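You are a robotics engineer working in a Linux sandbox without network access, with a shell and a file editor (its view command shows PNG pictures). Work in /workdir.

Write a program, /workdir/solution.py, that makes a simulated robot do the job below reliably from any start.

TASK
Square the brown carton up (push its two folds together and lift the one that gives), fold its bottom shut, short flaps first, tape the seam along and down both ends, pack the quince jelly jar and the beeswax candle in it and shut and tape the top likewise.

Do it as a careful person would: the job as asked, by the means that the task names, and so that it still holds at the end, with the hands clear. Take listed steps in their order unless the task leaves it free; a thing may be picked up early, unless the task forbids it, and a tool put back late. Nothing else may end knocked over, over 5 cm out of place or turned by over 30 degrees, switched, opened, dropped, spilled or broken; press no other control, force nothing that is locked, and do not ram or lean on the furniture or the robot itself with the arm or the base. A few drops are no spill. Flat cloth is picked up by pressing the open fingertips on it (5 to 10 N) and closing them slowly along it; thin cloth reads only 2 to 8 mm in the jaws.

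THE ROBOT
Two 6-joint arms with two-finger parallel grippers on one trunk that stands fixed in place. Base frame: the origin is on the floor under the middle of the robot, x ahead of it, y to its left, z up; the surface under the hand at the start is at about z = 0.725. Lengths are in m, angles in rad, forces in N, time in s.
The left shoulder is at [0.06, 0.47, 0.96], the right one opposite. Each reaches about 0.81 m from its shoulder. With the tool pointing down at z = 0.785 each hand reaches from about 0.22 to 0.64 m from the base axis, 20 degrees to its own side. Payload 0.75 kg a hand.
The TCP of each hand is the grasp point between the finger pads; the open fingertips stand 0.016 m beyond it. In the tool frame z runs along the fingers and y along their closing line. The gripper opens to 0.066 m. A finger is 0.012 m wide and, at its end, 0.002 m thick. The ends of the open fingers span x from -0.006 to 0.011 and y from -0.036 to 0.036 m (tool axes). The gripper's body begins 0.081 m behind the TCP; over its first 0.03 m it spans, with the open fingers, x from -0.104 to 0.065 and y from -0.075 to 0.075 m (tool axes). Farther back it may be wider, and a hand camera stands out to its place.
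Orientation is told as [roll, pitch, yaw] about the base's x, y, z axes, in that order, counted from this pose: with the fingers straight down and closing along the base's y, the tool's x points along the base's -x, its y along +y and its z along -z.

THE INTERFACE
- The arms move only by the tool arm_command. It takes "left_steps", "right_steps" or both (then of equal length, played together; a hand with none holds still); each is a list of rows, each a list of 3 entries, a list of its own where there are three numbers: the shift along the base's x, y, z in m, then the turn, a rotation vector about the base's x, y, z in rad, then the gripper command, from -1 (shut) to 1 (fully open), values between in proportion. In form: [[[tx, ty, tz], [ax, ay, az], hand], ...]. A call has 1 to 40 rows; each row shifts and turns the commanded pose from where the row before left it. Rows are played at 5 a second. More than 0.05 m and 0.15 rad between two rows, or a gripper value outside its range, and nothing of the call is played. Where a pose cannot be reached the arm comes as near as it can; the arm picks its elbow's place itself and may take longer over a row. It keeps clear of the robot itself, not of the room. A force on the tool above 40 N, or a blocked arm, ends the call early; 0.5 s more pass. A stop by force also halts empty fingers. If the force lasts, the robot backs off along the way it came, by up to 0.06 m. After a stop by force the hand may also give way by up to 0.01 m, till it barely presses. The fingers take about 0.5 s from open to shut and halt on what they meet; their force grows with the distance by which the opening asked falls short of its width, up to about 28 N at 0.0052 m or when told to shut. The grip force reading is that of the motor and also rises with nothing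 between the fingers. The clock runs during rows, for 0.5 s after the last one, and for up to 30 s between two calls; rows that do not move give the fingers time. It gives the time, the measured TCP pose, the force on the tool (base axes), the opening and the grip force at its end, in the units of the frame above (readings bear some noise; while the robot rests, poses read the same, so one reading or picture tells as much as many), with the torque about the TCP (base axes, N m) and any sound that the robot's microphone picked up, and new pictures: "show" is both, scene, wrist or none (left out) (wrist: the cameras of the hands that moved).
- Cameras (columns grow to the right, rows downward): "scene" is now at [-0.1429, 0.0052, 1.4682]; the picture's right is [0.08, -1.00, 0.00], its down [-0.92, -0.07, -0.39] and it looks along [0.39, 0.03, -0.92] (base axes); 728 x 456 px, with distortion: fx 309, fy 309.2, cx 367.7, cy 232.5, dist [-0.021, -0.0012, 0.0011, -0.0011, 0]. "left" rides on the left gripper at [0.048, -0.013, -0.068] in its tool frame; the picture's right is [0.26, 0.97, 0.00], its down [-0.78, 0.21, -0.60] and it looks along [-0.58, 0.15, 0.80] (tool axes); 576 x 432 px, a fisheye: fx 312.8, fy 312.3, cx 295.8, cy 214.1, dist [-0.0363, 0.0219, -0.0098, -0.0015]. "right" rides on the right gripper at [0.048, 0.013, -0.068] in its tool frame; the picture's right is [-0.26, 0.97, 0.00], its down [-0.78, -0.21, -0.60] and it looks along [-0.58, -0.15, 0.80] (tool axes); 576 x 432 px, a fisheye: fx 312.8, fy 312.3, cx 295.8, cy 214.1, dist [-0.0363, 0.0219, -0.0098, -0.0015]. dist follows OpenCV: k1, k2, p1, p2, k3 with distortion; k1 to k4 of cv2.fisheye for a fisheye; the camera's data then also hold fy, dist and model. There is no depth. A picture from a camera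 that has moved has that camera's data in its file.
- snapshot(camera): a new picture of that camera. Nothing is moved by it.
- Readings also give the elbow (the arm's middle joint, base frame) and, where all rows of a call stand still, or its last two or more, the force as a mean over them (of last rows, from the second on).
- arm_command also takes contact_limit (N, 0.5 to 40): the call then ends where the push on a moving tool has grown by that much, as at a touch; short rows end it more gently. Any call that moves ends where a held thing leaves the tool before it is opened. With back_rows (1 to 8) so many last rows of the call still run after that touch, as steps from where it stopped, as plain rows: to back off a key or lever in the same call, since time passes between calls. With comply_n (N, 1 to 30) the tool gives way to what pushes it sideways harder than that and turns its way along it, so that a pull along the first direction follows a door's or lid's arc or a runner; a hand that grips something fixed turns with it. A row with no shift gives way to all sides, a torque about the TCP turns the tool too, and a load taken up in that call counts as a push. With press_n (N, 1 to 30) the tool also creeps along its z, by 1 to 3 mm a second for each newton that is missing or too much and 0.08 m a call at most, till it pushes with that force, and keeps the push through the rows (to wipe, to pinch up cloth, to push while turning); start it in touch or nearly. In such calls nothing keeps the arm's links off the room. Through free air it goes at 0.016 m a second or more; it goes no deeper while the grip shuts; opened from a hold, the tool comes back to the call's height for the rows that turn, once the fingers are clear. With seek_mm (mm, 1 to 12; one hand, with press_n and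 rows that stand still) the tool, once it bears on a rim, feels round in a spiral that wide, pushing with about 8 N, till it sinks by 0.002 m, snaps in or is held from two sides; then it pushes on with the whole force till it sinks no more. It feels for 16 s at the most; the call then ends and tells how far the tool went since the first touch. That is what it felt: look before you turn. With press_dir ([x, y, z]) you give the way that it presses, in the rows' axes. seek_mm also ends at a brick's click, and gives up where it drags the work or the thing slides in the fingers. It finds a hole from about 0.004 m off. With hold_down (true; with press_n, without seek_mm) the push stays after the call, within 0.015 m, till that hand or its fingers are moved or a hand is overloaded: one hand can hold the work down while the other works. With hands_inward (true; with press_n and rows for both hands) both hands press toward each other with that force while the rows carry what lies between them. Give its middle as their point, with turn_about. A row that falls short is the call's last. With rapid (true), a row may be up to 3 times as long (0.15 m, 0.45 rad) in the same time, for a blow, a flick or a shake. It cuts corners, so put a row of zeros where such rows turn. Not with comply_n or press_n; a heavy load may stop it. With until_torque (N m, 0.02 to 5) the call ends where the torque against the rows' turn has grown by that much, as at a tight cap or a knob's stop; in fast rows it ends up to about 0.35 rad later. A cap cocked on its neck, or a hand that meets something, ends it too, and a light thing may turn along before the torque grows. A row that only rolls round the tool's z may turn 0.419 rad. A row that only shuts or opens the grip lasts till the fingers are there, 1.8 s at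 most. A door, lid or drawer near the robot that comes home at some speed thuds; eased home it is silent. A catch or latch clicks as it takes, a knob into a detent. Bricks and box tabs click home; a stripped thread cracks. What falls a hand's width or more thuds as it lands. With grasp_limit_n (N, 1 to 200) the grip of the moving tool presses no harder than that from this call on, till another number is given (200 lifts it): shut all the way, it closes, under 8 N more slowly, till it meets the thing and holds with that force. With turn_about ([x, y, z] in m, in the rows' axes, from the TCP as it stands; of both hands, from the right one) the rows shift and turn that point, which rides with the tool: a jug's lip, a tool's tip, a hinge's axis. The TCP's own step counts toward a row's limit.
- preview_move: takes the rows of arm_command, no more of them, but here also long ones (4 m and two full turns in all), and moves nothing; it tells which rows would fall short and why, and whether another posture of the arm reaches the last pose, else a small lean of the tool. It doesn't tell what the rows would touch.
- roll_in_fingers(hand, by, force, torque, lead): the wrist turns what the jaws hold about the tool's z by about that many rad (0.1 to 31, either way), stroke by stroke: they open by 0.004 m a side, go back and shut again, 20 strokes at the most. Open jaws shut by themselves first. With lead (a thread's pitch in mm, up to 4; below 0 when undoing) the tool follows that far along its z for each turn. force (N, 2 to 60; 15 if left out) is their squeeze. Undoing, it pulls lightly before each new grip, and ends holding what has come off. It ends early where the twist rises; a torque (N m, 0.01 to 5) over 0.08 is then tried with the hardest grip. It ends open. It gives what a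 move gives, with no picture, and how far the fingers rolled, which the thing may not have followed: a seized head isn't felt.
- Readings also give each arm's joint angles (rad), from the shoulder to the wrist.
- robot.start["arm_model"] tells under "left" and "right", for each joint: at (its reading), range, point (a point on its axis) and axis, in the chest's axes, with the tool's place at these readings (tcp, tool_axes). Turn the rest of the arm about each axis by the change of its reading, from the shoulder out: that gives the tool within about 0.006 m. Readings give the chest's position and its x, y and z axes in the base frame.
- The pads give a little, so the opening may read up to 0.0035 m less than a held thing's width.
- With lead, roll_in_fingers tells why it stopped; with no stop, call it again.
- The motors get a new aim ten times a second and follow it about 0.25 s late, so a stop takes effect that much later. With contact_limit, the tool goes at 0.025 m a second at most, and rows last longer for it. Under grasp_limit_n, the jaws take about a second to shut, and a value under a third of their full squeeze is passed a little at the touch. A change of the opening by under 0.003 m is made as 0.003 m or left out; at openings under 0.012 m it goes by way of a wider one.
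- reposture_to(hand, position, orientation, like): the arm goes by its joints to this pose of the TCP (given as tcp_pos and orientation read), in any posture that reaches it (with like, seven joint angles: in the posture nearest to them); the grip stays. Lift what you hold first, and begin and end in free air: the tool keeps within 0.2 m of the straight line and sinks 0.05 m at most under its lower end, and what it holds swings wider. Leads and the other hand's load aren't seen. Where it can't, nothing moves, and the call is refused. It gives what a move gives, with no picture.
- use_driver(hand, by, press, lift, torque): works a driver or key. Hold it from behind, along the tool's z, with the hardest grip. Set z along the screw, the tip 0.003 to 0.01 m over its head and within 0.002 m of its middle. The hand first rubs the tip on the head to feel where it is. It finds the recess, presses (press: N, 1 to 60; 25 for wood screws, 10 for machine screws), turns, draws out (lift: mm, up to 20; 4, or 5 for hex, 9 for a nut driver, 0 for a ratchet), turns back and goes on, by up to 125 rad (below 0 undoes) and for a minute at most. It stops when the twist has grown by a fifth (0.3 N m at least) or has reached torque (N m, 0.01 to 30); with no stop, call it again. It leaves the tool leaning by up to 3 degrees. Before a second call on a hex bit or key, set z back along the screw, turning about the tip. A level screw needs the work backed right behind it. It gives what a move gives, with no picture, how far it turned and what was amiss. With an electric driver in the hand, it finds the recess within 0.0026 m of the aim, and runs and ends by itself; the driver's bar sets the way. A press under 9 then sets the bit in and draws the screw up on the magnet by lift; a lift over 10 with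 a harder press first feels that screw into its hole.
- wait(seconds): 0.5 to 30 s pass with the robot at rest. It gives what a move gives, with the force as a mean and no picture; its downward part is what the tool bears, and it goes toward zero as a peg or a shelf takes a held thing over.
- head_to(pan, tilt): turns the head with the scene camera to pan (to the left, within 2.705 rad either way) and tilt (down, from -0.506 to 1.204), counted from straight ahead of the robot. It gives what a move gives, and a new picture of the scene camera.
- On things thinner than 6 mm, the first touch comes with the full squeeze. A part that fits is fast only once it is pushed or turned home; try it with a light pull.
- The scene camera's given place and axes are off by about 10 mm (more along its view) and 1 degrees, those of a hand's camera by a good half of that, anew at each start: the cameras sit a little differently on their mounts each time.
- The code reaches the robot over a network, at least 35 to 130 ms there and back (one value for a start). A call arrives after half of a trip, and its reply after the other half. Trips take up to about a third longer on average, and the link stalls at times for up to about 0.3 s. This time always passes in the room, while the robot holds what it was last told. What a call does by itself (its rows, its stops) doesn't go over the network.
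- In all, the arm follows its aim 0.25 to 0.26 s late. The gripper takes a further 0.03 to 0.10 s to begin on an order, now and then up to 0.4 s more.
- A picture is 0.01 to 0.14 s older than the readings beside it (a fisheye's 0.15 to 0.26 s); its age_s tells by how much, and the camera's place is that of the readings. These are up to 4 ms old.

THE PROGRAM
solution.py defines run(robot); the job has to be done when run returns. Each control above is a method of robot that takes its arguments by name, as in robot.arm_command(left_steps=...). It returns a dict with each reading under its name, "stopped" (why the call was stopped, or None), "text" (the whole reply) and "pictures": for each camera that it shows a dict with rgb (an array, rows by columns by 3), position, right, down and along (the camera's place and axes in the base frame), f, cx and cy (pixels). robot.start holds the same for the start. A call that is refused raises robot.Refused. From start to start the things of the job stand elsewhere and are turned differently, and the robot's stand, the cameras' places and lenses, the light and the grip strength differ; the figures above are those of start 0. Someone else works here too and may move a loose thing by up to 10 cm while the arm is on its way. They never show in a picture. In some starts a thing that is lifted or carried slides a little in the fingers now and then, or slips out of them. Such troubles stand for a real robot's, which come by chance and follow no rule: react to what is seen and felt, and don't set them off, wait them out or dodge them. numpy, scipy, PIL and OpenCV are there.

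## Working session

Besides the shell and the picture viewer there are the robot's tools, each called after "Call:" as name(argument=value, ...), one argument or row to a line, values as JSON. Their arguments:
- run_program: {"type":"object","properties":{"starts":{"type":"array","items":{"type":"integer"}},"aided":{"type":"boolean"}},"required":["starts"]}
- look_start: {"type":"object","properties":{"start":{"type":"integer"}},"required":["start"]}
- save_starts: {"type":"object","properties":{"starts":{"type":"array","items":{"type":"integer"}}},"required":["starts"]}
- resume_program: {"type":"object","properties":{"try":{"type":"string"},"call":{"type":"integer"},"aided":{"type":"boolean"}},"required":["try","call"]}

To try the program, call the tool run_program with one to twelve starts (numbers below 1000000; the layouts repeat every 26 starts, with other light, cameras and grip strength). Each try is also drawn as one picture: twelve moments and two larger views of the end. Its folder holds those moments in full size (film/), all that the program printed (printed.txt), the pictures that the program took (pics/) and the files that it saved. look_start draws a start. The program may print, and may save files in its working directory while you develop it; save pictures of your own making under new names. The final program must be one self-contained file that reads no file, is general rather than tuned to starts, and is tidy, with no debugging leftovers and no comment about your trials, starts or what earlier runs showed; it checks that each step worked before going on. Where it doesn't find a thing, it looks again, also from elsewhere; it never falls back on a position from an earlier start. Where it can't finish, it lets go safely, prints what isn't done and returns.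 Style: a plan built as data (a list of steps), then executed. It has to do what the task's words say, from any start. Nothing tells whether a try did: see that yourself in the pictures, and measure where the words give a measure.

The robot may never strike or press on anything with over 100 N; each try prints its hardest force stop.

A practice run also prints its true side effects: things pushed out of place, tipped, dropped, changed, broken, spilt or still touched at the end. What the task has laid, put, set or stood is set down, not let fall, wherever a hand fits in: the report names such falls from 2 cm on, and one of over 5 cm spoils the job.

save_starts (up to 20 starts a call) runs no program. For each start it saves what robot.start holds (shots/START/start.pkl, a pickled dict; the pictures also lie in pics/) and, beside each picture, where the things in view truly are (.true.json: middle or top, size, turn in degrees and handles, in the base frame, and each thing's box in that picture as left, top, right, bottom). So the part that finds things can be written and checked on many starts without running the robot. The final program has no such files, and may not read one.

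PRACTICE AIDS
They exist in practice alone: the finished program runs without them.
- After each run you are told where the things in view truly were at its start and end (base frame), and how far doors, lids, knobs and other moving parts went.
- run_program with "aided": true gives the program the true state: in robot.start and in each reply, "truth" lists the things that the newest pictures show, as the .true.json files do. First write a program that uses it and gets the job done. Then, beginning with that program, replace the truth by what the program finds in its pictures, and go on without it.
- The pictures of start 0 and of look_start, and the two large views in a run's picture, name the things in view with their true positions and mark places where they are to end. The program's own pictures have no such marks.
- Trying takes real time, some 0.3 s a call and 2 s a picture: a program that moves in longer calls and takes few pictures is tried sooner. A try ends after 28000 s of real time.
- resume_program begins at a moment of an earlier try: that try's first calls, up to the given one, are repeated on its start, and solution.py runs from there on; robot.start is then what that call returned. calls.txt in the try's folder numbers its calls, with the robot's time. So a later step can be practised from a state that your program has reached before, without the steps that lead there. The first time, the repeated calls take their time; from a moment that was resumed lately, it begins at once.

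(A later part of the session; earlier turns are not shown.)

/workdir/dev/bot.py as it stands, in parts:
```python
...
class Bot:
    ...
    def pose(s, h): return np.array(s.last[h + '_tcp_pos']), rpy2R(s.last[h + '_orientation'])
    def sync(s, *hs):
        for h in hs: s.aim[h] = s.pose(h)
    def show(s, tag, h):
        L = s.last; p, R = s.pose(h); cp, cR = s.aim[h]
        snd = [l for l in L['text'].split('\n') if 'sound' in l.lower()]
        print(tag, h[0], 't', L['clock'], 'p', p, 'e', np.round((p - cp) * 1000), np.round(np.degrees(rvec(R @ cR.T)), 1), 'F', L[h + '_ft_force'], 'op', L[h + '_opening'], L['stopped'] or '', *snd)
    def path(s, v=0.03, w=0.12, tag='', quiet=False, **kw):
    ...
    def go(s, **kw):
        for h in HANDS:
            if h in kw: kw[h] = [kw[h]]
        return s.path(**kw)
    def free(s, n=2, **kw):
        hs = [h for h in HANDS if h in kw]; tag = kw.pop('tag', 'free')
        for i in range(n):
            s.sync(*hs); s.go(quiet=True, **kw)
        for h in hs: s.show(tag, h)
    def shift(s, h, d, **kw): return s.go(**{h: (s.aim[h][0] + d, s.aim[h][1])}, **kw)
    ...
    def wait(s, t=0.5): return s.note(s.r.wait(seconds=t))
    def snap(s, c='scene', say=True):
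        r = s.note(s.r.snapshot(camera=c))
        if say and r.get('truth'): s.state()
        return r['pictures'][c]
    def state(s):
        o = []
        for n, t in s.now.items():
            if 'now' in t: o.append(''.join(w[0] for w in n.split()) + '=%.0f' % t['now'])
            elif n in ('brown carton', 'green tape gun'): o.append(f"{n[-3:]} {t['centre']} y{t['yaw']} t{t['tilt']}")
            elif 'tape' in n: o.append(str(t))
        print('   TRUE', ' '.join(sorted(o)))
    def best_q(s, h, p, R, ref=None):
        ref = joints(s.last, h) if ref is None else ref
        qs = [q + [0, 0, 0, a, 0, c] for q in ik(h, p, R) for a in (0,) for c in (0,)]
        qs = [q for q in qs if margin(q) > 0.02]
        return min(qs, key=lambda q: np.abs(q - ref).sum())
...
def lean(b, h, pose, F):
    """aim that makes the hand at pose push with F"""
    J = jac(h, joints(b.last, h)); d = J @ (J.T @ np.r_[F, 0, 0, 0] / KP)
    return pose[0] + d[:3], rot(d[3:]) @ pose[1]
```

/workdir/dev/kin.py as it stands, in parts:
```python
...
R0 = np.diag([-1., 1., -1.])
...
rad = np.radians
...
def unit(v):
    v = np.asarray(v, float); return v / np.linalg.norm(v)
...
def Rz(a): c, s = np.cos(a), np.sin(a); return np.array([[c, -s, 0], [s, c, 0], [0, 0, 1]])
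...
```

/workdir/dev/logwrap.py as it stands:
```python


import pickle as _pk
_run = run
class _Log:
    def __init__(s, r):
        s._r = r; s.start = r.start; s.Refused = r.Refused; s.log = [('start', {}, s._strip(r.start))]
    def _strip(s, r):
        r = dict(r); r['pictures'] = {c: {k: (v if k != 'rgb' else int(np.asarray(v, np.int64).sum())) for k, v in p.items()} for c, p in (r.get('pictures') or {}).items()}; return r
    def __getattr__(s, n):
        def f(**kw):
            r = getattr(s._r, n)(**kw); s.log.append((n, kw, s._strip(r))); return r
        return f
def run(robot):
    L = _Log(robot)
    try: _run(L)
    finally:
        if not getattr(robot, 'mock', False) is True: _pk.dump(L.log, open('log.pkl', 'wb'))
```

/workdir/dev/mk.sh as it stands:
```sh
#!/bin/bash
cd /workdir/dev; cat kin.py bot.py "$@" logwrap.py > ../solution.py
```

Call:
resume_program(
  try="runs/019_start1",
  call=12,
  aided=true,
)

```text
start 1: the program ran to its end; ended at 48 s after 33 calls; force stops 0; side effects: gift carton right is still touched; picture: runs/021_start1/film.png
truly, at the start (base frame, m): brown carton middle [0.388, 0.061, 0.727], turned -83.0 degrees; quince jelly jar middle [0.427, 0.333, 0.763], turned -81.0 degrees; brown carton inside top [0.344, 0.055, 0.793], turned -83.0 degrees; beeswax candle middle [0.338, 0.319, 0.76], turned 9.0 degrees; brown carton back bottom flap middle [0.322, -0.079, 0.735], turned to 0.0 degrees (shut 90.0, open 0.0); brown carton back wall middle [0.405, -0.068, 0.735], turned to 178.0 degrees (shut 90.0, open 0.0); brown carton front bottom flap middle [0.305, 0.05, 0.727], turned to 0.0 degrees (shut 90.0, open 0.0); brown carton left bottom flap middle [0.304, 0.085, 0.733], turned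 to 0.0 degrees (shut 90.0, open 0.0); brown carton back top flap middle [0.488, -0.057, 0.735], turned to 0.0 degrees (shut 90.0, open 0.0); brown carton left wall middle [0.384, 0.096, 0.733], turned to 2.0 degrees (shut 90.0, open 0.0); brown carton front top flap middle [0.471, 0.072, 0.727], turned to 0.0 degrees (shut 90.0, open 0.0); brown carton left top flap middle [0.463, 0.106, 0.733], turned to 0.0 degrees (shut 90.0, open 0.0); gift tray middle [0.383, 0.326, 0.732], turned -81.0 degrees; green tape gun middle [0.35, -0.374, 0.754], turned 2.0 degrees; carton leaflet middle [0.774, -0.034, 0.858], turned -77.0 degrees
truly, at the end (base frame, m): brown carton middle [0.402, -0.058, 0.727], turned -83.0 degrees; quince jelly jar middle [0.427, 0.333, 0.763], turned -81.0 degrees; beeswax candle middle [0.338, 0.319, 0.76], turned 9.0 degrees; brown carton left wall middle [0.388, 0.047, 0.793], turned to 93.5 degrees (shut 90.0, open 0.0); brown carton right wall middle [0.414, -0.155, 0.794], turned to 93.5 degrees (shut 90.0, open 0.0); brown carton left bottom flap middle [0.309, 0.037, 0.793], turned to -0.0 degrees (shut 90.0, open 0.0); brown carton left top flap middle [0.467, 0.057, 0.793], turned to -0.0 degrees (shut 90.0, open 0.0); brown carton right top flap middle [0.493, -0.145, 0.793], turned to -0.0 degrees (shut 90.0, open 0.0); brown carton right bottom flap middle [0.335, -0.165, 0.793], turned to -0.0 degrees (shut 90.0, open 0.0); brown carton back wall middle [0.4, -0.05, 0.86], turned to 86.5 degrees (shut 90.0, open 0.0); brown carton back top flap middle [0.484, -0.039, 0.86], turned to 0.0 degrees (shut 90.0, open 0.0); brown carton back bottom flap middle [0.317, -0.061, 0.86], turned to 0.0 degrees (shut 90.0, open 0.0); brown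 carton front bottom flap middle [0.318, -0.069, 0.727], turned to 0.1 degrees (shut 90.0, open 0.0); green tape gun middle [0.35, -0.374, 0.754], turned 2.0 degrees; gift tray middle [0.383, 0.326, 0.732], turned -81.0 degrees; carton leaflet middle [0.774, -0.034, 0.858], turned -77.0 degrees
truly, parts that move: brown carton back bottom flap turns from 90 (shut) to 0 (open) degrees: 0 at the start, 0 to 0 on the way, 0 at the end; brown carton back wall turns from 90 (shut) to 0 (open) degrees: 178 at the start, 52.4 to 178 on the way, 86.5 at the end; brown carton front bottom flap turns from 90 (shut) to 0 (open) degrees: 0 at the start, 0 to 0.1 on the way, 0.1 at the end; brown carton left bottom flap turns from 90 (shut) to 0 (open) degrees: 0 at the start, 0 to 0 on the way, -0 at the end; brown carton back top flap turns from 90 (shut) to 0 (open) degrees: 0 at the start, 0 to 0 on the way, 0 at the end; brown carton left wall turns from 90 (shut) to 0 (open) degrees: 2 at the start, 2 to 127.6 on the way, 93.5 at the end; brown carton front top flap turns from 90 (shut) to 0 (open) degrees: 0 at the start, 0 to 0.1 on the way, 0.1 at the end; brown carton left top flap turns from 90 (shut) to 0 (open) degrees: 0 at the start, 0 to 0 on the way, -0 at the end
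[ 3. 13.  1.] [0.2 0.1 0.9] F [-3.0, 7.0, 0.0] op 0.0 
th45 r t 23.7 p [ 0.418 -0.174  0.827] e [11. -8.  0.] [-0.2 -0.4 -1. ] F [3.2, -3.5, 0.1] op 0.0 
   TRUE bbf=0 btf=0 bw=134 fbf=0 gun [0.35, -0.374, 0.754] y2.0 t0 lbf=0 ltf=0 lw=46 rbf=-0 rw=46 ton [0.393, 0.027, 0.729] y-82.0 t1
th70 l t 25.7 p [0.38  0.102 0.738] e [ 5. 13. -1.] [ 1.1 -0.1  1.1] F [-1.8, 5.7, 1.8] op 0.0 
th70 r t 25.7 p [ 0.419 -0.175  0.857] e [11. -9.  1.] [ 0.  -0.2 -1.2] F [1.2, -3.8, 1.5] op 0.0 
   TRUE bbf=0 btf=0 bw=109 fbf=0 gun [0.35, -0.374, 0.754] y2.0 t0 lbf=0 ltf=0 lw=71 rbf=-0 rw=71 ton [0.402, -0.018, 0.731] y-82.0 t2
th90 l t 27.6 p [0.377 0.094 0.741] e [3. 4. 2.] [ 0.6 -0.5  0.3] F [-0.4, 2.7, -0.5] op 0.0 
th90 r t 27.6 p [ 0.409 -0.126  0.871] e [ 5. -3.  7.] [ 0.2 -0.6 -0.3] F [-2.3, -3.4, 0.7] op 0.0 
   TRUE bbf=0 btf=0 bw=83 fbf=0 gun [0.35, -0.374, 0.754] y2.0 t0 lbf=0 ltf=0 lw=97 rbf=-0 rtf=-0 rw=97 ton [0.399, -0.027, 0.735] y-82.0 t3
th105 l t 29.3 p [0.385 0.101 0.742] e [11. 11.  3.] [ 0.4 -0.1  2.1] F [0.1, 7.8, -0.8] op 0.0 
th105 r t 29.3 p [ 0.415 -0.107  0.866] e [ 17. -17.   7.] [-0.2 -0.8 -1.6] F [-2.9, -9.6, 4.9] op 0.0 
   TRUE bbf=0 btf=0 bw=76 fbf=0 gun [0.35, -0.374, 0.754] y2.0 t0 lbf=0 ltf=0 lw=104 rbf=-0 rtf=-0 rw=104 ton [0.406, -0.021, 0.734] y-83.0 t4
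th115 l t 30.6 p [0.394 0.109 0.742] e [20. 19.  3.] [0.3 0.1 3.9] F [-0.6, 11.2, 0.6] op 0.0 
th115 r t 30.6 p [ 0.423 -0.094  0.859] e [ 27. -25.   9.] [-0.2 -1.3 -2.5] F [-2.1, -12.1, 3.8] op 0.0 
   TRUE bbf=0 btf=0 bw=62 fbf=0 gun [0.35, -0.374, 0.754] y2.0 t0 lbf=0 ltf=0 lw=118 rbf=-0 rtf=-0 rw=118 ton [0.417, -0.035, 0.737] y-84.0 t6
   TRUE bbf=0 btf=0 bw=52 fbf=0 gun [0.35, -0.374, 0.754] y2.0 t0 lbf=0 ltf=0 lw=128 rbf=-0 rtf=-0 rw=128 ton [0.41, -0.054, 0.741] y-84.0 t8
   TRUE bbf=0 btf=0 bw=55 fbf=0 gun [0.35, -0.374, 0.754] y2.0 t0 lbf=0 ltf=0 lw=125 rbf=-0 rtf=-0 rw=125 ton [0.403, -0.059, 0.74] y-83.0 t8
   TRUE bbf=0 btf=0 bw=69 fbf=0 gun [0.35, -0.374, 0.754] y2.0 t0 lbf=-0 ltf=-0 lw=111 rbf=-0 rtf=-0 rw=111 ton [0.401, -0.058, 0.727] y-83.0 t0
   TRUE bbf=0 btf=0 bw=77 fbf=0 gun [0.35, -0.374, 0.754] y2.0 t0 lbf=-0 ltf=-0 lw=103 rbf=-0 rtf=-0 rw=103 ton [0.401, -0.058, 0.727] y-83.0 t0
   TRUE bbf=0 btf=0 bw=86 fbf=0 gun [0.35, -0.374, 0.754] y2.0 t0 lbf=-0 ltf=-0 lw=94 rbf=-0 rtf=-0 rw=94 ton [0.401, -0.058, 0.727] y-83.0 t0
   TRUE bbf=0 btf=0 bw=86 fbf=0 gun [0.35, -0.374, 0.754] y2.0 t0 lbf=-0 ltf=-0 lw=94 rbf=-0 rtf=-0 rw=94 ton [0.402, -0.058, 0.727] y-83.0 t0
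```

```bash
cd /workdir; sed -n 3,15p runs/021_start1/printed.txt | cut -c1-190 | sed 's/gun.*t0 lbf/lbf/'; tail -1 runs/021_start1/calls.txt; cat > dev/e16.py <<'E'
def run(robot):
    b = Bot(robot); b.snap()
    A = Rz(rad(b.T['brown carton']['yaw'] + 90)); ex = -A[:, 1]; ey = A[:, 0]
    for i in range(4):
        b.shift('right', 0.02 * ex, v=.008, quiet=True); b.snap()
    b.shift('left', -0.02 * ex, v=.008, quiet=True); b.snap()
    b.wait(20); b.snap()
E
dev/mk.sh e16.py; sed -i 's/    def state(s):/    def state(s):\n        pass/' dev/bot.py; python3 - <<'E'
import re
s=open('/workdir/dev/bot.py').read()
a=s.index('    def state(s):'); b=s.index('    def best_q')
s=s[:a]+'''    def state(s):
        T = s.now; g = lambda n: ('%.0f' % (T[n]['now'] + 0.01)) if n in T else '?'
        w = [T[n]['now'] for n in ('left wall', 'right wall') if n in T] + [180 - T[n]['now'] for n in ('back wall',) if n in T]
        o = ['wall', '%.0f' % w[0] if w else '?']
        for e in ('bottom', 'top'): o += [e[0] + '[' + ' '.join(g(f'{k} {e} flap') for k in ('left', 'right', 'front', 'back')) + ']']
        for n, t in T.items():
            if n == 'brown carton' or (n == 'green tape gun' and getattr(s, 'gun', 0)): o.append(f"{n[-3:]} {t['centre']} y{t['yaw']} t{t['tilt']}")
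            elif 'tape' in n and 'gun' not in n: o.append(str(t))
        print('   TRUE', *o)
'''+s[b:]
open('/workdir/dev/bot.py','w').write(s)
E
dev/mk.sh e16.py
```

```text
free r t 15.4 p [ 0.417 -0.192  0.738] e [-1.  0. -1.] [-0.1  0.   0.1] F [1.8, 1.0, -3.2] op 0.0 
 l t 17.8 p [0.369 0.174 0.738] e [ 1. 13. -3.] [1.  0.9 0.9] F [-1.5, 7.4, 0.1] op 0.0 
 r t 17.8 p [ 0.417 -0.181  0.74 ] e [  8. -15.  -1.] [-0.6 -0.  -1.6] F [1.7, -7.7, 0.1] op 0.0 
th7 l t 19.4 p [0.369 0.174 0.738] e [ 12.  29. -10.] [2.  1.  3.3] F [-0.8, 19.1, 0.2] op 0.0 
th7 r t 19.4 p [ 0.415 -0.179  0.747] e [ 24. -40. -10.] [-1.7  0.4 -4.6] F [3.1, -17.8, -1.8] op 0.0 
   TRUE bbf=0 btf=0 bw=175 fbf=0 ftf=0 lbf=0 ltf=0 lw=5 rbf=-0 rw=5 ton [0.388, 0.06, 0.727] y-82.0 t0
th14 l t 20.5 p [0.369 0.174 0.738] e [10. 26. -9.] [1.7 0.7 2.4] F [-2.6, 14.7, -1.9] op 0.0 
th14 r t 20.5 p [ 0.417 -0.176  0.765] e [ 24. -34.  -5.] [-1.2 -0.2 -4.1] F [3.4, -13.5, -0.5] op 0.0 
   TRUE bbf=0 btf=0 bw=167 fbf=0 ftf=0 lbf=0 ltf=0 lw=13 rbf=-0 rw=13 ton [0.389, 0.06, 0.727] y-82.0 t0
th25 l t 22.0 p [0.369 0.174 0.738] e [ 5. 12. -4.] [0.8 0.5 0.8] F [0.3, 7.9, -3.2] op 0.0 
th25 r t 22.0 p [ 0.417 -0.172  0.787] e [ 13. -20.  -5.] [-0.9  0.4 -2.1] F [2.3, -7.9, -1.4] op 0.0 
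   TRUE bbf=0 btf=0 bw=160 fbf=0 lbf=0 ltf=0 lw=20 rbf=-0 rw=20 ton [0.389, 0.059, 0.729] y-82.0 t1
th45 l t 23.7 p [0.373 0.142 0.742] e [ 3. 13.  1.] [0.2 0.1 0.9] F [-3.0, 7.0, 0.0] op 0.0 
45 47.9 s snapshot
```

Call:
resume_program(
  try="runs/021_start1",
  call=45,
  aided=true,
)

```text
start 1: the program ran to its end; ended at 75 s after 13 calls; force stops 0; side effects: none; picture: runs/022_start1/film.png
truly, at the start (base frame, m): brown carton middle [0.388, 0.061, 0.727], turned -83.0 degrees; quince jelly jar middle [0.427, 0.333, 0.763], turned -81.0 degrees; brown carton inside top [0.344, 0.055, 0.793], turned -83.0 degrees; beeswax candle middle [0.338, 0.319, 0.76], turned 9.0 degrees; brown carton back bottom flap middle [0.322, -0.079, 0.735], turned to 0.0 degrees (shut 90.0, open 0.0); brown carton back wall middle [0.405, -0.068, 0.735], turned to 178.0 degrees (shut 90.0, open 0.0); brown carton front bottom flap middle [0.305, 0.05, 0.727], turned to 0.0 degrees (shut 90.0, open 0.0); brown carton left bottom flap middle [0.304, 0.085, 0.733], turned to 0.0 degrees (shut 90.0, open 0.0); brown carton back top flap middle [0.488, -0.057, 0.735], turned to 0.0 degrees (shut 90.0, open 0.0); brown carton left wall middle [0.384, 0.096, 0.733], turned to 2.0 degrees (shut 90.0, open 0.0); brown carton front top flap middle [0.471, 0.072, 0.727], turned to 0.0 degrees (shut 90.0, open 0.0); brown carton left top flap middle [0.463, 0.106, 0.733], turned to 0.0 degrees (shut 90.0, open 0.0); gift tray middle [0.383, 0.326, 0.732], turned -81.0 degrees; green tape gun middle [0.35, -0.374, 0.754], turned 2.0 degrees; carton leaflet middle [0.774, -0.034, 0.858], turned -77.0 degrees
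truly, at the end (base frame, m): brown carton middle [0.401, -0.058, 0.727], turned -83.0 degrees; quince jelly jar middle [0.427, 0.333, 0.763], turned -81.0 degrees; beeswax candle middle [0.338, 0.319, 0.76], turned 9.0 degrees; brown carton right wall middle [0.417, -0.183, 0.788], turned to 68.1 degrees (shut 90.0, open 0.0); brown carton left wall middle [0.392, 0.019, 0.79], turned to 68.1 degrees (shut 90.0, open 0.0); brown carton left bottom flap middle [0.312, 0.009, 0.79], turned to -0.0 degrees (shut 90.0, open 0.0); brown carton right bottom flap middle [0.338, -0.193, 0.788], turned to -0.0 degrees (shut 90.0, open 0.0); brown carton left top flap middle [0.471, 0.029, 0.79], turned to -0.0 degrees (shut 90.0, open 0.0); brown carton back wall middle [0.408, -0.106, 0.851], turned to 111.9 degrees (shut 90.0, open 0.0); brown carton back bottom flap middle [0.324, -0.117, 0.851], turned to 0.0 degrees (shut 90.0, open 0.0); brown carton back top flap middle [0.491, -0.096, 0.851], turned to 0.0 degrees (shut 90.0, open 0.0); green tape gun middle [0.35, -0.374, 0.754], turned 2.0 degrees; brown carton front bottom flap middle [0.318, -0.069, 0.727], turned to 0.1 degrees (shut 90.0, open 0.0); brown carton front top flap middle [0.485, -0.048, 0.727], turned to 0.1 degrees (shut 90.0, open 0.0); gift tray middle [0.383, 0.326, 0.732], turned -81.0 degrees; carton leaflet middle [0.774, -0.034, 0.858], turned -77.0 degrees
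truly, parts that move: brown carton back bottom flap turns from 90 (shut) to 0 (open) degrees: 0 at the start, 0 to 0 on the way, 0 at the end; brown carton back wall turns from 90 (shut) to 0 (open) degrees: 178 at the start, 52.4 to 178 on the way, 111.9 at the end; brown carton front bottom flap turns from 90 (shut) to 0 (open) degrees: 0 at the start, 0 to 0.1 on the way, 0.1 at the end; brown carton left bottom flap turns from 90 (shut) to 0 (open) degrees: 0 at the start, 0 to 0 on the way, -0 at the end; brown carton back top flap turns from 90 (shut) to 0 (open) degrees: 0 at the start, 0 to 0 on the way, 0 at the end; brown carton left wall turns from 90 (shut) to 0 (open) degrees: 2 at the start, 2 to 127.6 on the way, 68.1 at the end; brown carton front top flap turns from 90 (shut) to 0 (open) degrees: 0 at the start, 0 to 0.1 on the way, 0.1 at the end; brown carton left top flap turns from 90 (shut) to 0 (open) degrees: 0 at the start, 0 to 0 on the way, -0 at the end
   TRUE wall 94 b[0 0 0 0] t[0 0 ? 0] ton [0.402, -0.058, 0.727] y-83.0 t0
   TRUE wall 84 b[0 0 0 0] t[0 0 ? 0] ton [0.402, -0.058, 0.727] y-83.0 t0
   TRUE wall 73 b[0 0 0 0] t[0 ? ? 0] ton [0.402, -0.058, 0.727] y-83.0 t0
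   TRUE wall 68 b[0 0 0 0] t[0 ? ? 0] ton [0.401, -0.058, 0.727] y-83.0 t0
   TRUE wall 68 b[0 0 0 0] t[0 ? ? 0] ton [0.401, -0.058, 0.727] y-83.0 t0
   TRUE wall 68 b[0 0 0 0] t[0 ? ? 0] ton [0.401, -0.058, 0.727] y-83.0 t0
   TRUE wall 68 b[0 0 0 0] t[0 ? ? 0] ton [0.401, -0.058, 0.727] y-83.0 t0
```

```bash
cd /workdir; sed -n 26,36p runs/021_start1/calls.txt | tr '\n' ';'; cat > dev/e17.py <<'E'
def run(robot):
    b = Bot(robot); b.snap()
    A = Rz(rad(b.T['brown carton']['yaw'] + 90)); ex = -A[:, 1]; ey = A[:, 0]
    R = b.pose('right'); b.sync('left')
    th0 = rad(b.T['left wall']['now']); 
    b.go(right=lean(b, 'right', (R[0] - 0.015 * Z, R[1]), -2 * ex - 12 * Z), v=.008); b.snap()
    b.shift('left', -0.03 * ex, v=.01); b.snap()
    b.shift('left', -0.03 * ex + .15 * Z, v=.02); b.snap()
    R = b.pose('right'); th0 = rad(b.T['left wall']['now'])
    arc = lambda t: .13 * (np.cos(t) * ex + np.sin(t) * Z)
    for th in (120, 135, 150, 135, 120, 105, 90, 75):
        up = th <= 135 and b.T['left wall']['now'] > th
        b.go(right=lean(b, 'right', (R[0] + arc(rad(th)) - arc(th0), R[1]), -1 * ex - (3 if up else 8) * Z), v=.008); b.snap()
    b.shift('right', .04 * ex + .02 * Z); b.snap()
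E
dev/mk.sh e17.py
```

```text
26 25.7 s arm_command;27 25.8 s snapshot;28 27.6 s arm_command;29 27.7 s snapshot;30 29.3 s arm_command;31 29.4 s snapshot;32 30.6 s arm_command;33 30.7 s snapshot;34 31.9 s arm_command;35 32.0 s snapshot;36 33.2 s arm_command;
```

Call:
resume_program(
  try="runs/021_start1",
  call=30,
  aided=true,
)

```text
start 1: the program ran to its end; ended at 49 s after 25 calls; force stops 0; side effects: none; picture: runs/023_start1/film.png
truly, at the start (base frame, m): brown carton middle [0.388, 0.061, 0.727], turned -83.0 degrees; quince jelly jar middle [0.427, 0.333, 0.763], turned -81.0 degrees; brown carton inside top [0.344, 0.055, 0.793], turned -83.0 degrees; beeswax candle middle [0.338, 0.319, 0.76], turned 9.0 degrees; brown carton back bottom flap middle [0.322, -0.079, 0.735], turned to 0.0 degrees (shut 90.0, open 0.0); brown carton back wall middle [0.405, -0.068, 0.735], turned to 178.0 degrees (shut 90.0, open 0.0); brown carton front bottom flap middle [0.305, 0.05, 0.727], turned to 0.0 degrees (shut 90.0, open 0.0); brown carton left bottom flap middle [0.304, 0.085, 0.733], turned to 0.0 degrees (shut 90.0, open 0.0); brown carton back top flap middle [0.488, -0.057, 0.735], turned to 0.0 degrees (shut 90.0, open 0.0); brown carton left wall middle [0.384, 0.096, 0.733], turned to 2.0 degrees (shut 90.0, open 0.0); brown carton front top flap middle [0.471, 0.072, 0.727], turned to 0.0 degrees (shut 90.0, open 0.0); brown carton left top flap middle [0.463, 0.106, 0.733], turned to 0.0 degrees (shut 90.0, open 0.0); gift tray middle [0.383, 0.326, 0.732], turned -81.0 degrees; green tape gun middle [0.35, -0.374, 0.754], turned 2.0 degrees; carton leaflet middle [0.774, -0.034, 0.858], turned -77.0 degrees
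truly, at the end (base frame, m): brown carton middle [0.379, -0.043, 0.727], turned -79.0 degrees; quince jelly jar middle [0.427, 0.333, 0.763], turned -81.0 degrees; beeswax candle middle [0.338, 0.319, 0.76], turned 9.0 degrees; brown carton right wall middle [0.4, -0.156, 0.792], turned to 78.6 degrees (shut 90.0, open 0.0); brown carton right bottom flap middle [0.322, -0.171, 0.792], turned to -0.0 degrees (shut 90.0, open 0.0); brown carton left wall middle [0.362, 0.044, 0.793], turned to 78.6 degrees (shut 90.0, open 0.0); brown carton back wall middle [0.383, -0.068, 0.858], turned to 101.4 degrees (shut 90.0, open 0.0); brown carton left top flap middle [0.44, 0.06, 0.793], turned to -0.1 degrees (shut 90.0, open 0.0); brown carton back bottom flap middle [0.301, -0.084, 0.858], turned to 0.1 degrees (shut 90.0, open 0.0); brown carton back top flap middle [0.466, -0.052, 0.858], turned to 0.1 degrees (shut 90.0, open 0.0); brown carton left bottom flap middle [0.283, 0.029, 0.793], turned to -0.1 degrees (shut 90.0, open 0.0); green tape gun middle [0.35, -0.374, 0.754], turned 2.0 degrees; brown carton front bottom flap middle [0.296, -0.059, 0.727], turned to 0.0 degrees (shut 90.0, open 0.0); gift tray middle [0.383, 0.326, 0.732], turned -81.0 degrees; carton leaflet middle [0.774, -0.034, 0.858], turned -77.0 degrees
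truly, parts that move: brown carton back bottom flap turns from 90 (shut) to 0 (open) degrees: 0 at the start, 0 to 0.1 on the way, 0.1 at the end; brown carton back wall turns from 90 (shut) to 0 (open) degrees: 178 at the start, 45 to 178 on the way, 101.4 at the end; brown carton front bottom flap turns from 90 (shut) to 0 (open) degrees: 0 at the start, 0 to 0.1 on the way, 0 at the end; brown carton left bottom flap turns from 90 (shut) to 0 (open) degrees: 0 at the start, -0.1 to 0 on the way, -0.1 at the end; brown carton back top flap turns from 90 (shut) to 0 (open) degrees: 0 at the start, 0 to 0.1 on the way, 0.1 at the end; brown carton left wall turns from 90 (shut) to 0 (open) degrees: 2 at the start, 2 to 135 on the way, 78.6 at the end; brown carton front top flap turns from 90 (shut) to 0 (open) degrees: 0 at the start, 0 to 0.1 on the way, 0.1 at the end; brown carton left top flap turns from 90 (shut) to 0 (open) degrees: 0 at the start, -0.1 to 0 on the way, -0.1 at the end
   TRUE wall 104 b[0 0 0 0] t[0 0 ? 0] ton [0.406, -0.021, 0.734] y-83.0 t4
 r t 31.0 p [ 0.416 -0.099  0.863] e [11.  9. 29.] [ 2.9 -1.7 -1.5] F [-1.7, -10.2, 23.3] op 0.0 
   TRUE wall 109 b[0 0 0 0] t[0 0 ? 0] ton [0.41, -0.022, 0.735] y-85.0 t5
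 l t 32.3 p [0.367 0.121 0.733] e [-15. -10.  -9.] [ 0.6  0.6 -2.3] F [2.1, 0.1, -4.1] op 0.0 
   TRUE wall 122 b[0 0 0 0] t[0 0 ? 0] ton [0.396, -0.04, 0.733] y-82.0 t4
 l t 34.6 p [0.366 0.148 0.885] e [-12. -12.  -7.] [ 0.2  0.5 -2.1] F [1.2, -0.4, -1.0] op 0.0 
   TRUE wall 121 b[-0 0 0 0] t[-0 0 ? 0] ton [0.393, -0.043, 0.727] y-81.0 t0
 r t 36.1 p [ 0.387 -0.071  0.848] e [-9. 15.  2.] [ 0.5 -0.5  1.6] F [-1.7, -1.6, 3.1] op 0.0 
   TRUE wall 122 b[-0 0 0 0] t[-0 0 ? 0] ton [0.379, -0.031, 0.727] y-80.0 t0
 r t 37.8 p [ 0.382 -0.045  0.829] e [-8. 17. 12.] [ 1.3 -0.9  1.2] F [-3.5, -5.6, 12.9] op 0.0 
   TRUE wall 135 b[-0 0 0 0] t[-0 0 ? 0] ton [0.379, -0.029, 0.727] y-80.0 t0
 r t 39.5 p [ 0.392 -0.022  0.829] e [ 4. 20. 38.] [ 3.9 -1.4 -0.2] F [-5.8, -11.5, 30.3] op 0.0 
   TRUE wall 135 b[-0 0 0 0] t[-0 0 ? 0] ton [0.389, -0.005, 0.727] y-80.0 t0
 r t 41.2 p [ 0.381 -0.035  0.829] e [-9. 27. 13.] [ 2.4 -0.8  1.1] F [3.8, 5.0, 10.1] op 0.0 
   TRUE wall 135 b[-0 0 0 0] t[-0 0 ? 0] ton [0.378, -0.019, 0.727] y-79.0 t0
 r t 43.0 p [ 0.38  -0.066  0.837] e [-15.  20.  -8.] [-0.1  0.6  1.8] F [2.6, 2.5, 0.1] op 0.0 
   TRUE wall 131 b[-0 0 0 0] t[-0 0 ? 0] ton [0.38, -0.042, 0.727] y-78.0 t0
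 r t 44.6 p [ 0.386 -0.096  0.855] e [-14.  21.  -4.] [0.5 0.5 1.7] F [2.2, 2.7, 1.4] op 0.0 
   TRUE wall 115 b[-0 0 0 0] t[-0 0 ? 0] ton [0.38, -0.042, 0.727] y-78.0 t0
 r t 46.4 p [ 0.392 -0.127  0.865] e [-12.  23.   1.] [0.9 0.2 1.7] F [1.8, 2.7, 4.6] op 0.0 
   TRUE wall 100 b[-0 0 0 0] t[-0 0 ? 0] ton [0.38, -0.042, 0.727] y-78.0 t0
 r t 48.1 p [ 0.399 -0.162  0.865] e [-9. 22.  6.] [ 1.3 -0.4  1.5] F [1.2, 0.5, 8.7] op 0.0 
   TRUE wall 85 b[-0 0 0 0] t[-0 0 ? 0] ton [0.38, -0.042, 0.727] y-78.0 t0
 r t 49.2 p [ 0.4   -0.204  0.874] e [-13.  19.  -6.] [0.2 0.9 1.5] F [3.2, 0.8, -2.7] op 0.0 
   TRUE wall 79 b[-0 0 0 0] t[-0 ? ? 0] ton [0.379, -0.043, 0.727] y-79.0 t0
```

```bash
cd /workdir; sed -n 38,44p runs/023_start1/calls.txt | tr '\n' ';'; cat > dev/e18.py <<'E'
def run(robot):
    b = Bot(robot); b.snap()
    A = Rz(rad(b.T['brown carton']['yaw'] + 90)); ex = -A[:, 1]; ey = A[:, 0]
    R = b.pose('right'); th0 = rad(b.T['left wall']['now'])
    arc = lambda t: .13 * (np.cos(t) * ex + np.sin(t) * Z)
    b.go(right=(R[0] - .012 * Z, R[1])); b.wait(30); b.snap()
    b.path(right=[(R[0] + arc(rad(th)) - arc(th0) + .005 * Z, R[1]) for th in (125, 110, 95, 80)], v=.01); b.snap()
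    b.shift('right', .04 * ex + .02 * Z); b.snap(); b.wait(20); b.snap()
E
dev/mk.sh e18.py; sed -i 's/    def show(s, tag, h):/    def show(s, tag, h):/' dev/bot.py
```

```text
38 36.1 s arm_command;39 36.2 s snapshot;40 37.8 s arm_command;41 37.9 s snapshot;42 39.5 s arm_command;43 39.6 s snapshot;44 41.2 s arm_command;
```

Call:
resume_program(
  try="runs/023_start1",
  call=40,
  aided=true,
)

```text
start 1: the program ran to its end; ended at 95 s after 10 calls; force stops 0; side effects: none; picture: runs/024_start1/film.png
truly, at the start (base frame, m): brown carton middle [0.388, 0.061, 0.727], turned -83.0 degrees; quince jelly jar middle [0.427, 0.333, 0.763], turned -81.0 degrees; brown carton inside top [0.344, 0.055, 0.793], turned -83.0 degrees; beeswax candle middle [0.338, 0.319, 0.76], turned 9.0 degrees; brown carton back bottom flap middle [0.322, -0.079, 0.735], turned to 0.0 degrees (shut 90.0, open 0.0); brown carton back wall middle [0.405, -0.068, 0.735], turned to 178.0 degrees (shut 90.0, open 0.0); brown carton front bottom flap middle [0.305, 0.05, 0.727], turned to 0.0 degrees (shut 90.0, open 0.0); brown carton left bottom flap middle [0.304, 0.085, 0.733], turned to 0.0 degrees (shut 90.0, open 0.0); brown carton back top flap middle [0.488, -0.057, 0.735], turned to 0.0 degrees (shut 90.0, open 0.0); brown carton left wall middle [0.384, 0.096, 0.733], turned to 2.0 degrees (shut 90.0, open 0.0); brown carton front top flap middle [0.471, 0.072, 0.727], turned to 0.0 degrees (shut 90.0, open 0.0); brown carton left top flap middle [0.463, 0.106, 0.733], turned to 0.0 degrees (shut 90.0, open 0.0); gift tray middle [0.383, 0.326, 0.732], turned -81.0 degrees; green tape gun middle [0.35, -0.374, 0.754], turned 2.0 degrees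; carton leaflet middle [0.774, -0.034, 0.858], turned -77.0 degrees
truly, at the end (base frame, m): brown carton middle [0.383, -0.047, 0.727], turned -79.0 degrees; quince jelly jar middle [0.427, 0.333, 0.763], turned -81.0 degrees; beeswax candle middle [0.338, 0.319, 0.76], turned 9.0 degrees; brown carton right wall middle [0.404, -0.156, 0.793], turned to 81.7 degrees (shut 90.0, open 0.0); brown carton right bottom flap middle [0.326, -0.171, 0.793], turned to 0.0 degrees (shut 90.0, open 0.0); brown carton right top flap middle [0.483, -0.14, 0.793], turned to -0.0 degrees (shut 90.0, open 0.0); brown carton back wall middle [0.387, -0.065, 0.859], turned to 98.3 degrees (shut 90.0, open 0.0); brown carton left wall middle [0.365, 0.044, 0.793], turned to 81.7 degrees (shut 90.0, open 0.0); brown carton left top flap middle [0.444, 0.059, 0.793], turned to -0.1 degrees (shut 90.0, open 0.0); brown carton back bottom flap middle [0.304, -0.081, 0.859], turned to 0.1 degrees (shut 90.0, open 0.0); brown carton back top flap middle [0.469, -0.049, 0.859], turned to 0.1 degrees (shut 90.0, open 0.0); brown carton left bottom flap middle [0.287, 0.029, 0.793], turned to -0.1 degrees (shut 90.0, open 0.0); green tape gun middle [0.35, -0.374, 0.754], turned 2.0 degrees; brown carton front bottom flap middle [0.301, -0.063, 0.727], turned to 0.0 degrees (shut 90.0, open 0.0); gift tray middle [0.383, 0.326, 0.732], turned -81.0 degrees; carton leaflet middle [0.774, -0.034, 0.858], turned -77.0 degrees
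truly, parts that move: brown carton back bottom flap turns from 90 (shut) to 0 (open) degrees: 0 at the start, 0 to 0.1 on the way, 0.1 at the end; brown carton back wall turns from 90 (shut) to 0 (open) degrees: 178 at the start, 45 to 178 on the way, 98.3 at the end; brown carton front bottom flap turns from 90 (shut) to 0 (open) degrees: 0 at the start, 0 to 0.1 on the way, 0 at the end; brown carton left bottom flap turns from 90 (shut) to 0 (open) degrees: 0 at the start, -0.1 to 0 on the way, -0.1 at the end; brown carton back top flap turns from 90 (shut) to 0 (open) degrees: 0 at the start, 0 to 0.1 on the way, 0.1 at the end; brown carton left wall turns from 90 (shut) to 0 (open) degrees: 2 at the start, 2 to 135 on the way, 81.7 at the end; brown carton front top flap turns from 90 (shut) to 0 (open) degrees: 0 at the start, 0 to 0 on the way, 0 at the end; brown carton left top flap turns from 90 (shut) to 0 (open) degrees: 0 at the start, -0.1 to 0 on the way, -0.1 at the end
   TRUE wall 135 b[-0 0 0 0] t[-0 0 ? 0] ton [0.379, -0.029, 0.727] y-80.0 t0
 r t 38.8 p [ 0.385 -0.041  0.829] e [ 2.  4. 12.] [ 1.  -0.3 -0.3] F [-5.5, -8.5, 22.0] op 0.0 
   TRUE wall 135 b[-0 0 0 0] t[-0 0 ? 0] ton [0.383, -0.023, 0.727] y-80.0 t0
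 r t 73.2 p [ 0.395 -0.146  0.866] e [-7. 12. -4.] [0.2 0.5 1. ] F [-0.1, 0.9, 12.0] op 0.0 
   TRUE wall 94 b[-0 0 0 0] t[-0 0 ? 0] ton [0.383, -0.047, 0.727] y-79.0 t0
 r t 74.4 p [ 0.405 -0.195  0.871] e [ -4.   3. -19.] [-1.   1.7  0. ] F [2.5, 1.5, -1.2] op 0.0 
   TRUE wall 82 b[-0 0 0 0] t[-0 0 ? 0] ton [0.383, -0.047, 0.727] y-79.0 t0
   TRUE wall 82 b[-0 0 0 0] t[-0 0 ? 0] ton [0.383, -0.047, 0.727] y-79.0 t0
```

```bash
cd /workdir; cat >> dev/gun.py <<'E'
def inhand(b):
    """gun frame (roller centre, axes) in the tool frame, from the truth"""
    b.snap('right', False); g = b.T['green tape gun']; p, R = b.pose('right')
    h = (np.array(g['handles'][0]) - p) @ R; d = unit(np.array(g['centre']) - g['handles'][0]) @ R
    gx = unit([d[0], 0, d[2]]); G = np.column_stack([gx, Y, np.cross(gx, Y)])
    b.G = h + G @ [.234, -.035, 0], G
def gpose(b, roller, s, lam):
    gx = -np.cos(lam) * Z - np.sin(lam) * s; gz = np.cross(Z, s); G = np.column_stack([gx, np.cross(gz, gx), gz])
    R = G @ b.G[1].T
    return roller - R @ b.G[0], R
def roller(b):
    p, R = b.pose('right'); return p + R @ b.G[0]
E
cat > dev/e19.py <<'E'
def run(robot):
    b = Bot(robot); b.gun = 1; b.snap(); inhand(b); s = -X
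    b.free(n=1, left=(np.array([.36, .08, .85]), R0, -1), right=gpose(b, np.array([.49, -.27, .82]), s, rad(10)))
    b.free(n=1, left=(np.array([.36, .06, .77]), R0, -1), right=gpose(b, np.array([.47, -.10, .79]), s, rad(10))); inhand(b)
    b.shift('left', -.03 * Z, v=.004, contact_limit=8)
    b.free(right=gpose(b, np.array([.47, -.10, .77]), s, rad(10)))
    b.shift('right', -.05 * Z, v=.004, contact_limit=5); p = roller(b); print(p); b.snap()
    for i in range(1, 4):
        b.go(right=lean(b, 'right', gpose(b, p + .04 * i * s, s, rad(10)), -5 * Z), v=.008); print(roller(b)); b.snap()
    b.snap('left', False)
    p = roller(b)
    for lam in (-10, -30, -45, -60):
        b.go(right=lean(b, 'right', gpose(b, p, s, rad(lam)), -5 * Z), v=.02, w=.06); print(roller(b)); b.snap()
    b.shift('right', .05 * Z); b.snap()
E
dev/mk.sh gun.py e19.py; python3 dev/mock.py runs/013_start0 12 | grep -E '!!!|Error'
```

```text
!!!!!! right ('reach', array([0.465, 0.163, 0.985]))
!!!!!! right ('reach', array([0.465, 0.163, 0.985]))
!!!!!! right ('reach', array([0.465, 0.163, 0.935]))
!!!!!! right ('reach', array([0.425, 0.162, 0.924]))
!!!!!! right ('reach', array([0.385, 0.162, 0.924]))
!!!!!! right ('reach', array([0.345, 0.162, 0.924]))
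!!!!!! right ('reach', array([0.415, 0.157, 0.907]))
!!!!!! right ('reach', array([0.481, 0.157, 0.871]))
!!!!!! right ('reach', array([0.52 , 0.157, 0.83 ]))
!!!!!! right ('reach', array([0.547, 0.157, 0.781]))
!!!!!! right ('reach', array([0.547, 0.157, 0.831]))
```

Call:
resume_program(
  try="runs/013_start0",
  call=12,
  aided=true,
)

```text
start 0: the program ran to its end; ended at 47 s after 27 calls; force stops 0; side effects: gift tape gun is still touched; picture: runs/025_start0/film.png
truly, at the start (base frame, m): brown carton middle [0.354, 0.005, 0.727], turned -75.0 degrees; quince jelly jar middle [0.427, 0.326, 0.763], turned -84.0 degrees; brown carton inside top [0.311, -0.007, 0.793], turned -75.0 degrees; beeswax candle middle [0.337, 0.317, 0.76], turned 6.0 degrees; brown carton left bottom flap middle [0.268, 0.018, 0.733], turned to 0.0 degrees (shut 90.0, open 0.0); brown carton front bottom flap middle [0.273, -0.017, 0.727], turned to 0.0 degrees (shut 90.0, open 0.0); brown carton left wall middle [0.345, 0.039, 0.733], turned to 2.0 degrees (shut 90.0, open 0.0); brown carton back bottom flap middle [0.306, -0.142, 0.735], turned to 0.0 degrees (shut 90.0, open 0.0); brown carton left top flap middle [0.423, 0.059, 0.733], turned to 0.0 degrees (shut 90.0, open 0.0); brown carton back wall middle [0.387, -0.121, 0.735], turned to 178.0 degrees (shut 90.0, open 0.0); brown carton front top flap middle [0.435, 0.026, 0.727], turned to 0.0 degrees (shut 90.0, open 0.0); gift tray middle [0.382, 0.321, 0.732], turned -84.0 degrees; brown carton back top flap middle [0.468, -0.1, 0.735], turned to 0.0 degrees (shut 90.0, open 0.0); green tape gun middle [0.383, -0.346, 0.754], turned 7.0 degrees
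truly, at the end (base frame, m): brown carton middle [0.354, 0.004, 0.727], turned -75.0 degrees; quince jelly jar middle [0.427, 0.326, 0.763], turned -84.0 degrees; brown carton inside top [0.311, -0.007, 0.793], turned -75.0 degrees; beeswax candle middle [0.337, 0.317, 0.76], turned 6.0 degrees; brown carton left wall middle [0.345, 0.038, 0.733], turned to 2.0 degrees (shut 90.0, open 0.0); brown carton left top flap middle [0.423, 0.059, 0.733], turned to 0.0 degrees (shut 90.0, open 0.0); brown carton front top flap middle [0.435, 0.026, 0.727], turned to 0.0 degrees (shut 90.0, open 0.0); brown carton left bottom flap middle [0.268, 0.018, 0.733], turned to 0.0 degrees (shut 90.0, open 0.0); green tape gun middle [0.462, -0.101, 0.841], turned -179.0 degrees; brown carton front bottom flap middle [0.273, -0.017, 0.727], turned to 0.0 degrees (shut 90.0, open 0.0); brown carton back wall middle [0.387, -0.121, 0.735], turned to 178.0 degrees (shut 90.0, open 0.0); brown carton back top flap middle [0.468, -0.1, 0.735], turned to 0.6 degrees (shut 90.0, open 0.0); brown carton back bottom flap middle [0.306, -0.142, 0.735], turned to 0.0 degrees (shut 90.0, open 0.0); gift tray middle [0.382, 0.321, 0.732], turned -84.0 degrees; carton leaflet middle [0.747, -0.074, 0.858], turned -106.0 degrees
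truly, parts that move: brown carton left bottom flap turns from 90 (shut) to 0 (open) degrees: 0 at the start, 0 to 0 on the way, 0 at the end; brown carton front bottom flap turns from 90 (shut) to 0 (open) degrees: 0 at the start, 0 to 0 on the way, 0 at the end; brown carton left wall turns from 90 (shut) to 0 (open) degrees: 2 at the start, 2 to 2 on the way, 2 at the end; brown carton back bottom flap turns from 90 (shut) to 0 (open) degrees: 0 at the start, 0 to 0 on the way, 0 at the end; brown carton left top flap turns from 90 (shut) to 0 (open) degrees: 0 at the start, 0 to 0 on the way, 0 at the end; brown carton back wall turns from 90 (shut) to 0 (open) degrees: 178 at the start, 178 to 178 on the way, 178 at the end; brown carton front top flap turns from 90 (shut) to 0 (open) degrees: 0 at the start, 0 to 0 on the way, 0 at the end; brown carton back top flap turns from 90 (shut) to 0 (open) degrees: 0 at the start, 0 to 0.6 on the way, 0.6 at the end
topped in row 8 (left hand): the force on the tool changed by as much as was asked; the commanded pose now lies on the row's line, as far along as the tool got
free r t 32.7 p [ 0.463 -0.091  0.996] e [-2. -1. -5.] [-0.5  0.7 -0. ] F [-2.9, -2.3, -5.6] op 0.0218 
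 r t 34.9 p [ 0.467 -0.088  0.98 ] e [ 1.  3. 29.] [ 0.1 -0.   0.3] F [-1.6, -1.5, -0.5] op 0.0218 stopped in row 8 (right hand): the force on the tool changed by as much as was asked; the commanded pose now lies on the row's line, as far along as the tool got
[ 0.471 -0.097  0.749]
   TRUE wall 2 b[0 ? 0 0] t[0 ? 0 1] ton [0.354, 0.004, 0.727] y-75.0 t0 gun [0.5, -0.097, 0.897] y-4.0 t88
 r t 36.7 p [ 0.431 -0.089  0.98 ] e [6. 0. 9.] [ 0.9 -1.8  0.9] F [3.4, 2.5, 6.9] op 0.0218 
[ 0.439 -0.098  0.749]
   TRUE wall 2 b[0 ? 0 0] t[0 ? 0 1] ton [0.354, 0.004, 0.727] y-75.0 t0 gun [0.466, -0.098, 0.898] y-3.0 t88
 r t 38.5 p [ 0.39  -0.089  0.98 ] e [5. 0. 9.] [ 0.8 -1.5  0.9] F [2.7, 1.5, 6.0] op 0.0218 
[ 0.397 -0.099  0.749]
   TRUE wall 2 b[0 ? 0 0] t[0 ? 0 1] ton [0.354, 0.004, 0.727] y-75.0 t0 gun [0.425, -0.098, 0.898] y-3.0 t88
 r t 40.4 p [ 0.35  -0.087  0.98 ] e [5. 2. 8.] [ 0.8 -1.4  0.8] F [3.0, 2.7, 5.4] op 0.0218 
[ 0.357 -0.097  0.749]
   TRUE wall 2 b[0 ? 0 0] t[0 ? 0 1] ton [0.354, 0.004, 0.727] y-75.0 t0 gun [0.384, -0.096, 0.898] y-3.0 t88
 r t 42.3 p [ 0.428 -0.091  0.969] e [-2. -1.  9.] [ 0.9 -0.1 -1.2] F [-1.6, -1.4, 3.8] op 0.0218 
[ 0.35  -0.099  0.751]
   TRUE wall 2 b[0 ? 0 0] t[0 ? 0 1] ton [0.354, 0.004, 0.727] y-75.0 t0 gun [0.427, -0.102, 0.878] y-175.0 t89
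 r t 44.3 p [ 0.493 -0.09   0.921] e [-8. -1.  1.] [-0.3 -1.  -1.2] F [3.4, 1.2, 2.5] op 0.0226 
[ 0.349 -0.1    0.741]
   TRUE wall 2 b[0 ? 0 0] t[0 ? 0 1] ton [0.354, 0.004, 0.727] y-75.0 t0 gun [0.457, -0.104, 0.837] y-175.0 t87
 r t 45.1 p [ 0.492 -0.09   0.919] e [-51.  -1.  42.] [ -0.8 -14.9  -1.3] F [3.0, 3.1, 2.3] op 0.0226 
[ 0.344 -0.1    0.741]
   TRUE wall 2 b[0 ? 0 0] t[0 ? 0 1] ton [0.354, 0.004, 0.727] y-75.0 t0 gun [0.454, -0.105, 0.835] y-175.0 t86
 r t 45.9 p [ 0.493 -0.091  0.921] e [-79.  -3.  98.] [ -0.9 -30.9   0.1] F [-2.4, -0.4, -1.8] op 0.0222 
[ 0.349 -0.104  0.741]
   TRUE wall 2 b[0 ? 0 0] t[0 ? 0 1] ton [0.354, 0.004, 0.727] y-75.0 t0 gun [0.459, -0.105, 0.838] y-174.0 t86
 r t 46.8 p [ 0.492 -0.092  0.926] e [-80.  -3.  52.] [ -0.5 -31.2   0.5] F [-1.0, -0.6, -3.0] op 0.0222 
   TRUE wall 2 b[0 ? 0 0] t[0 ? 0 1] ton [0.354, 0.004, 0.727] y-75.0 t0 gun [0.461, -0.101, 0.841] y-179.0 t90
```

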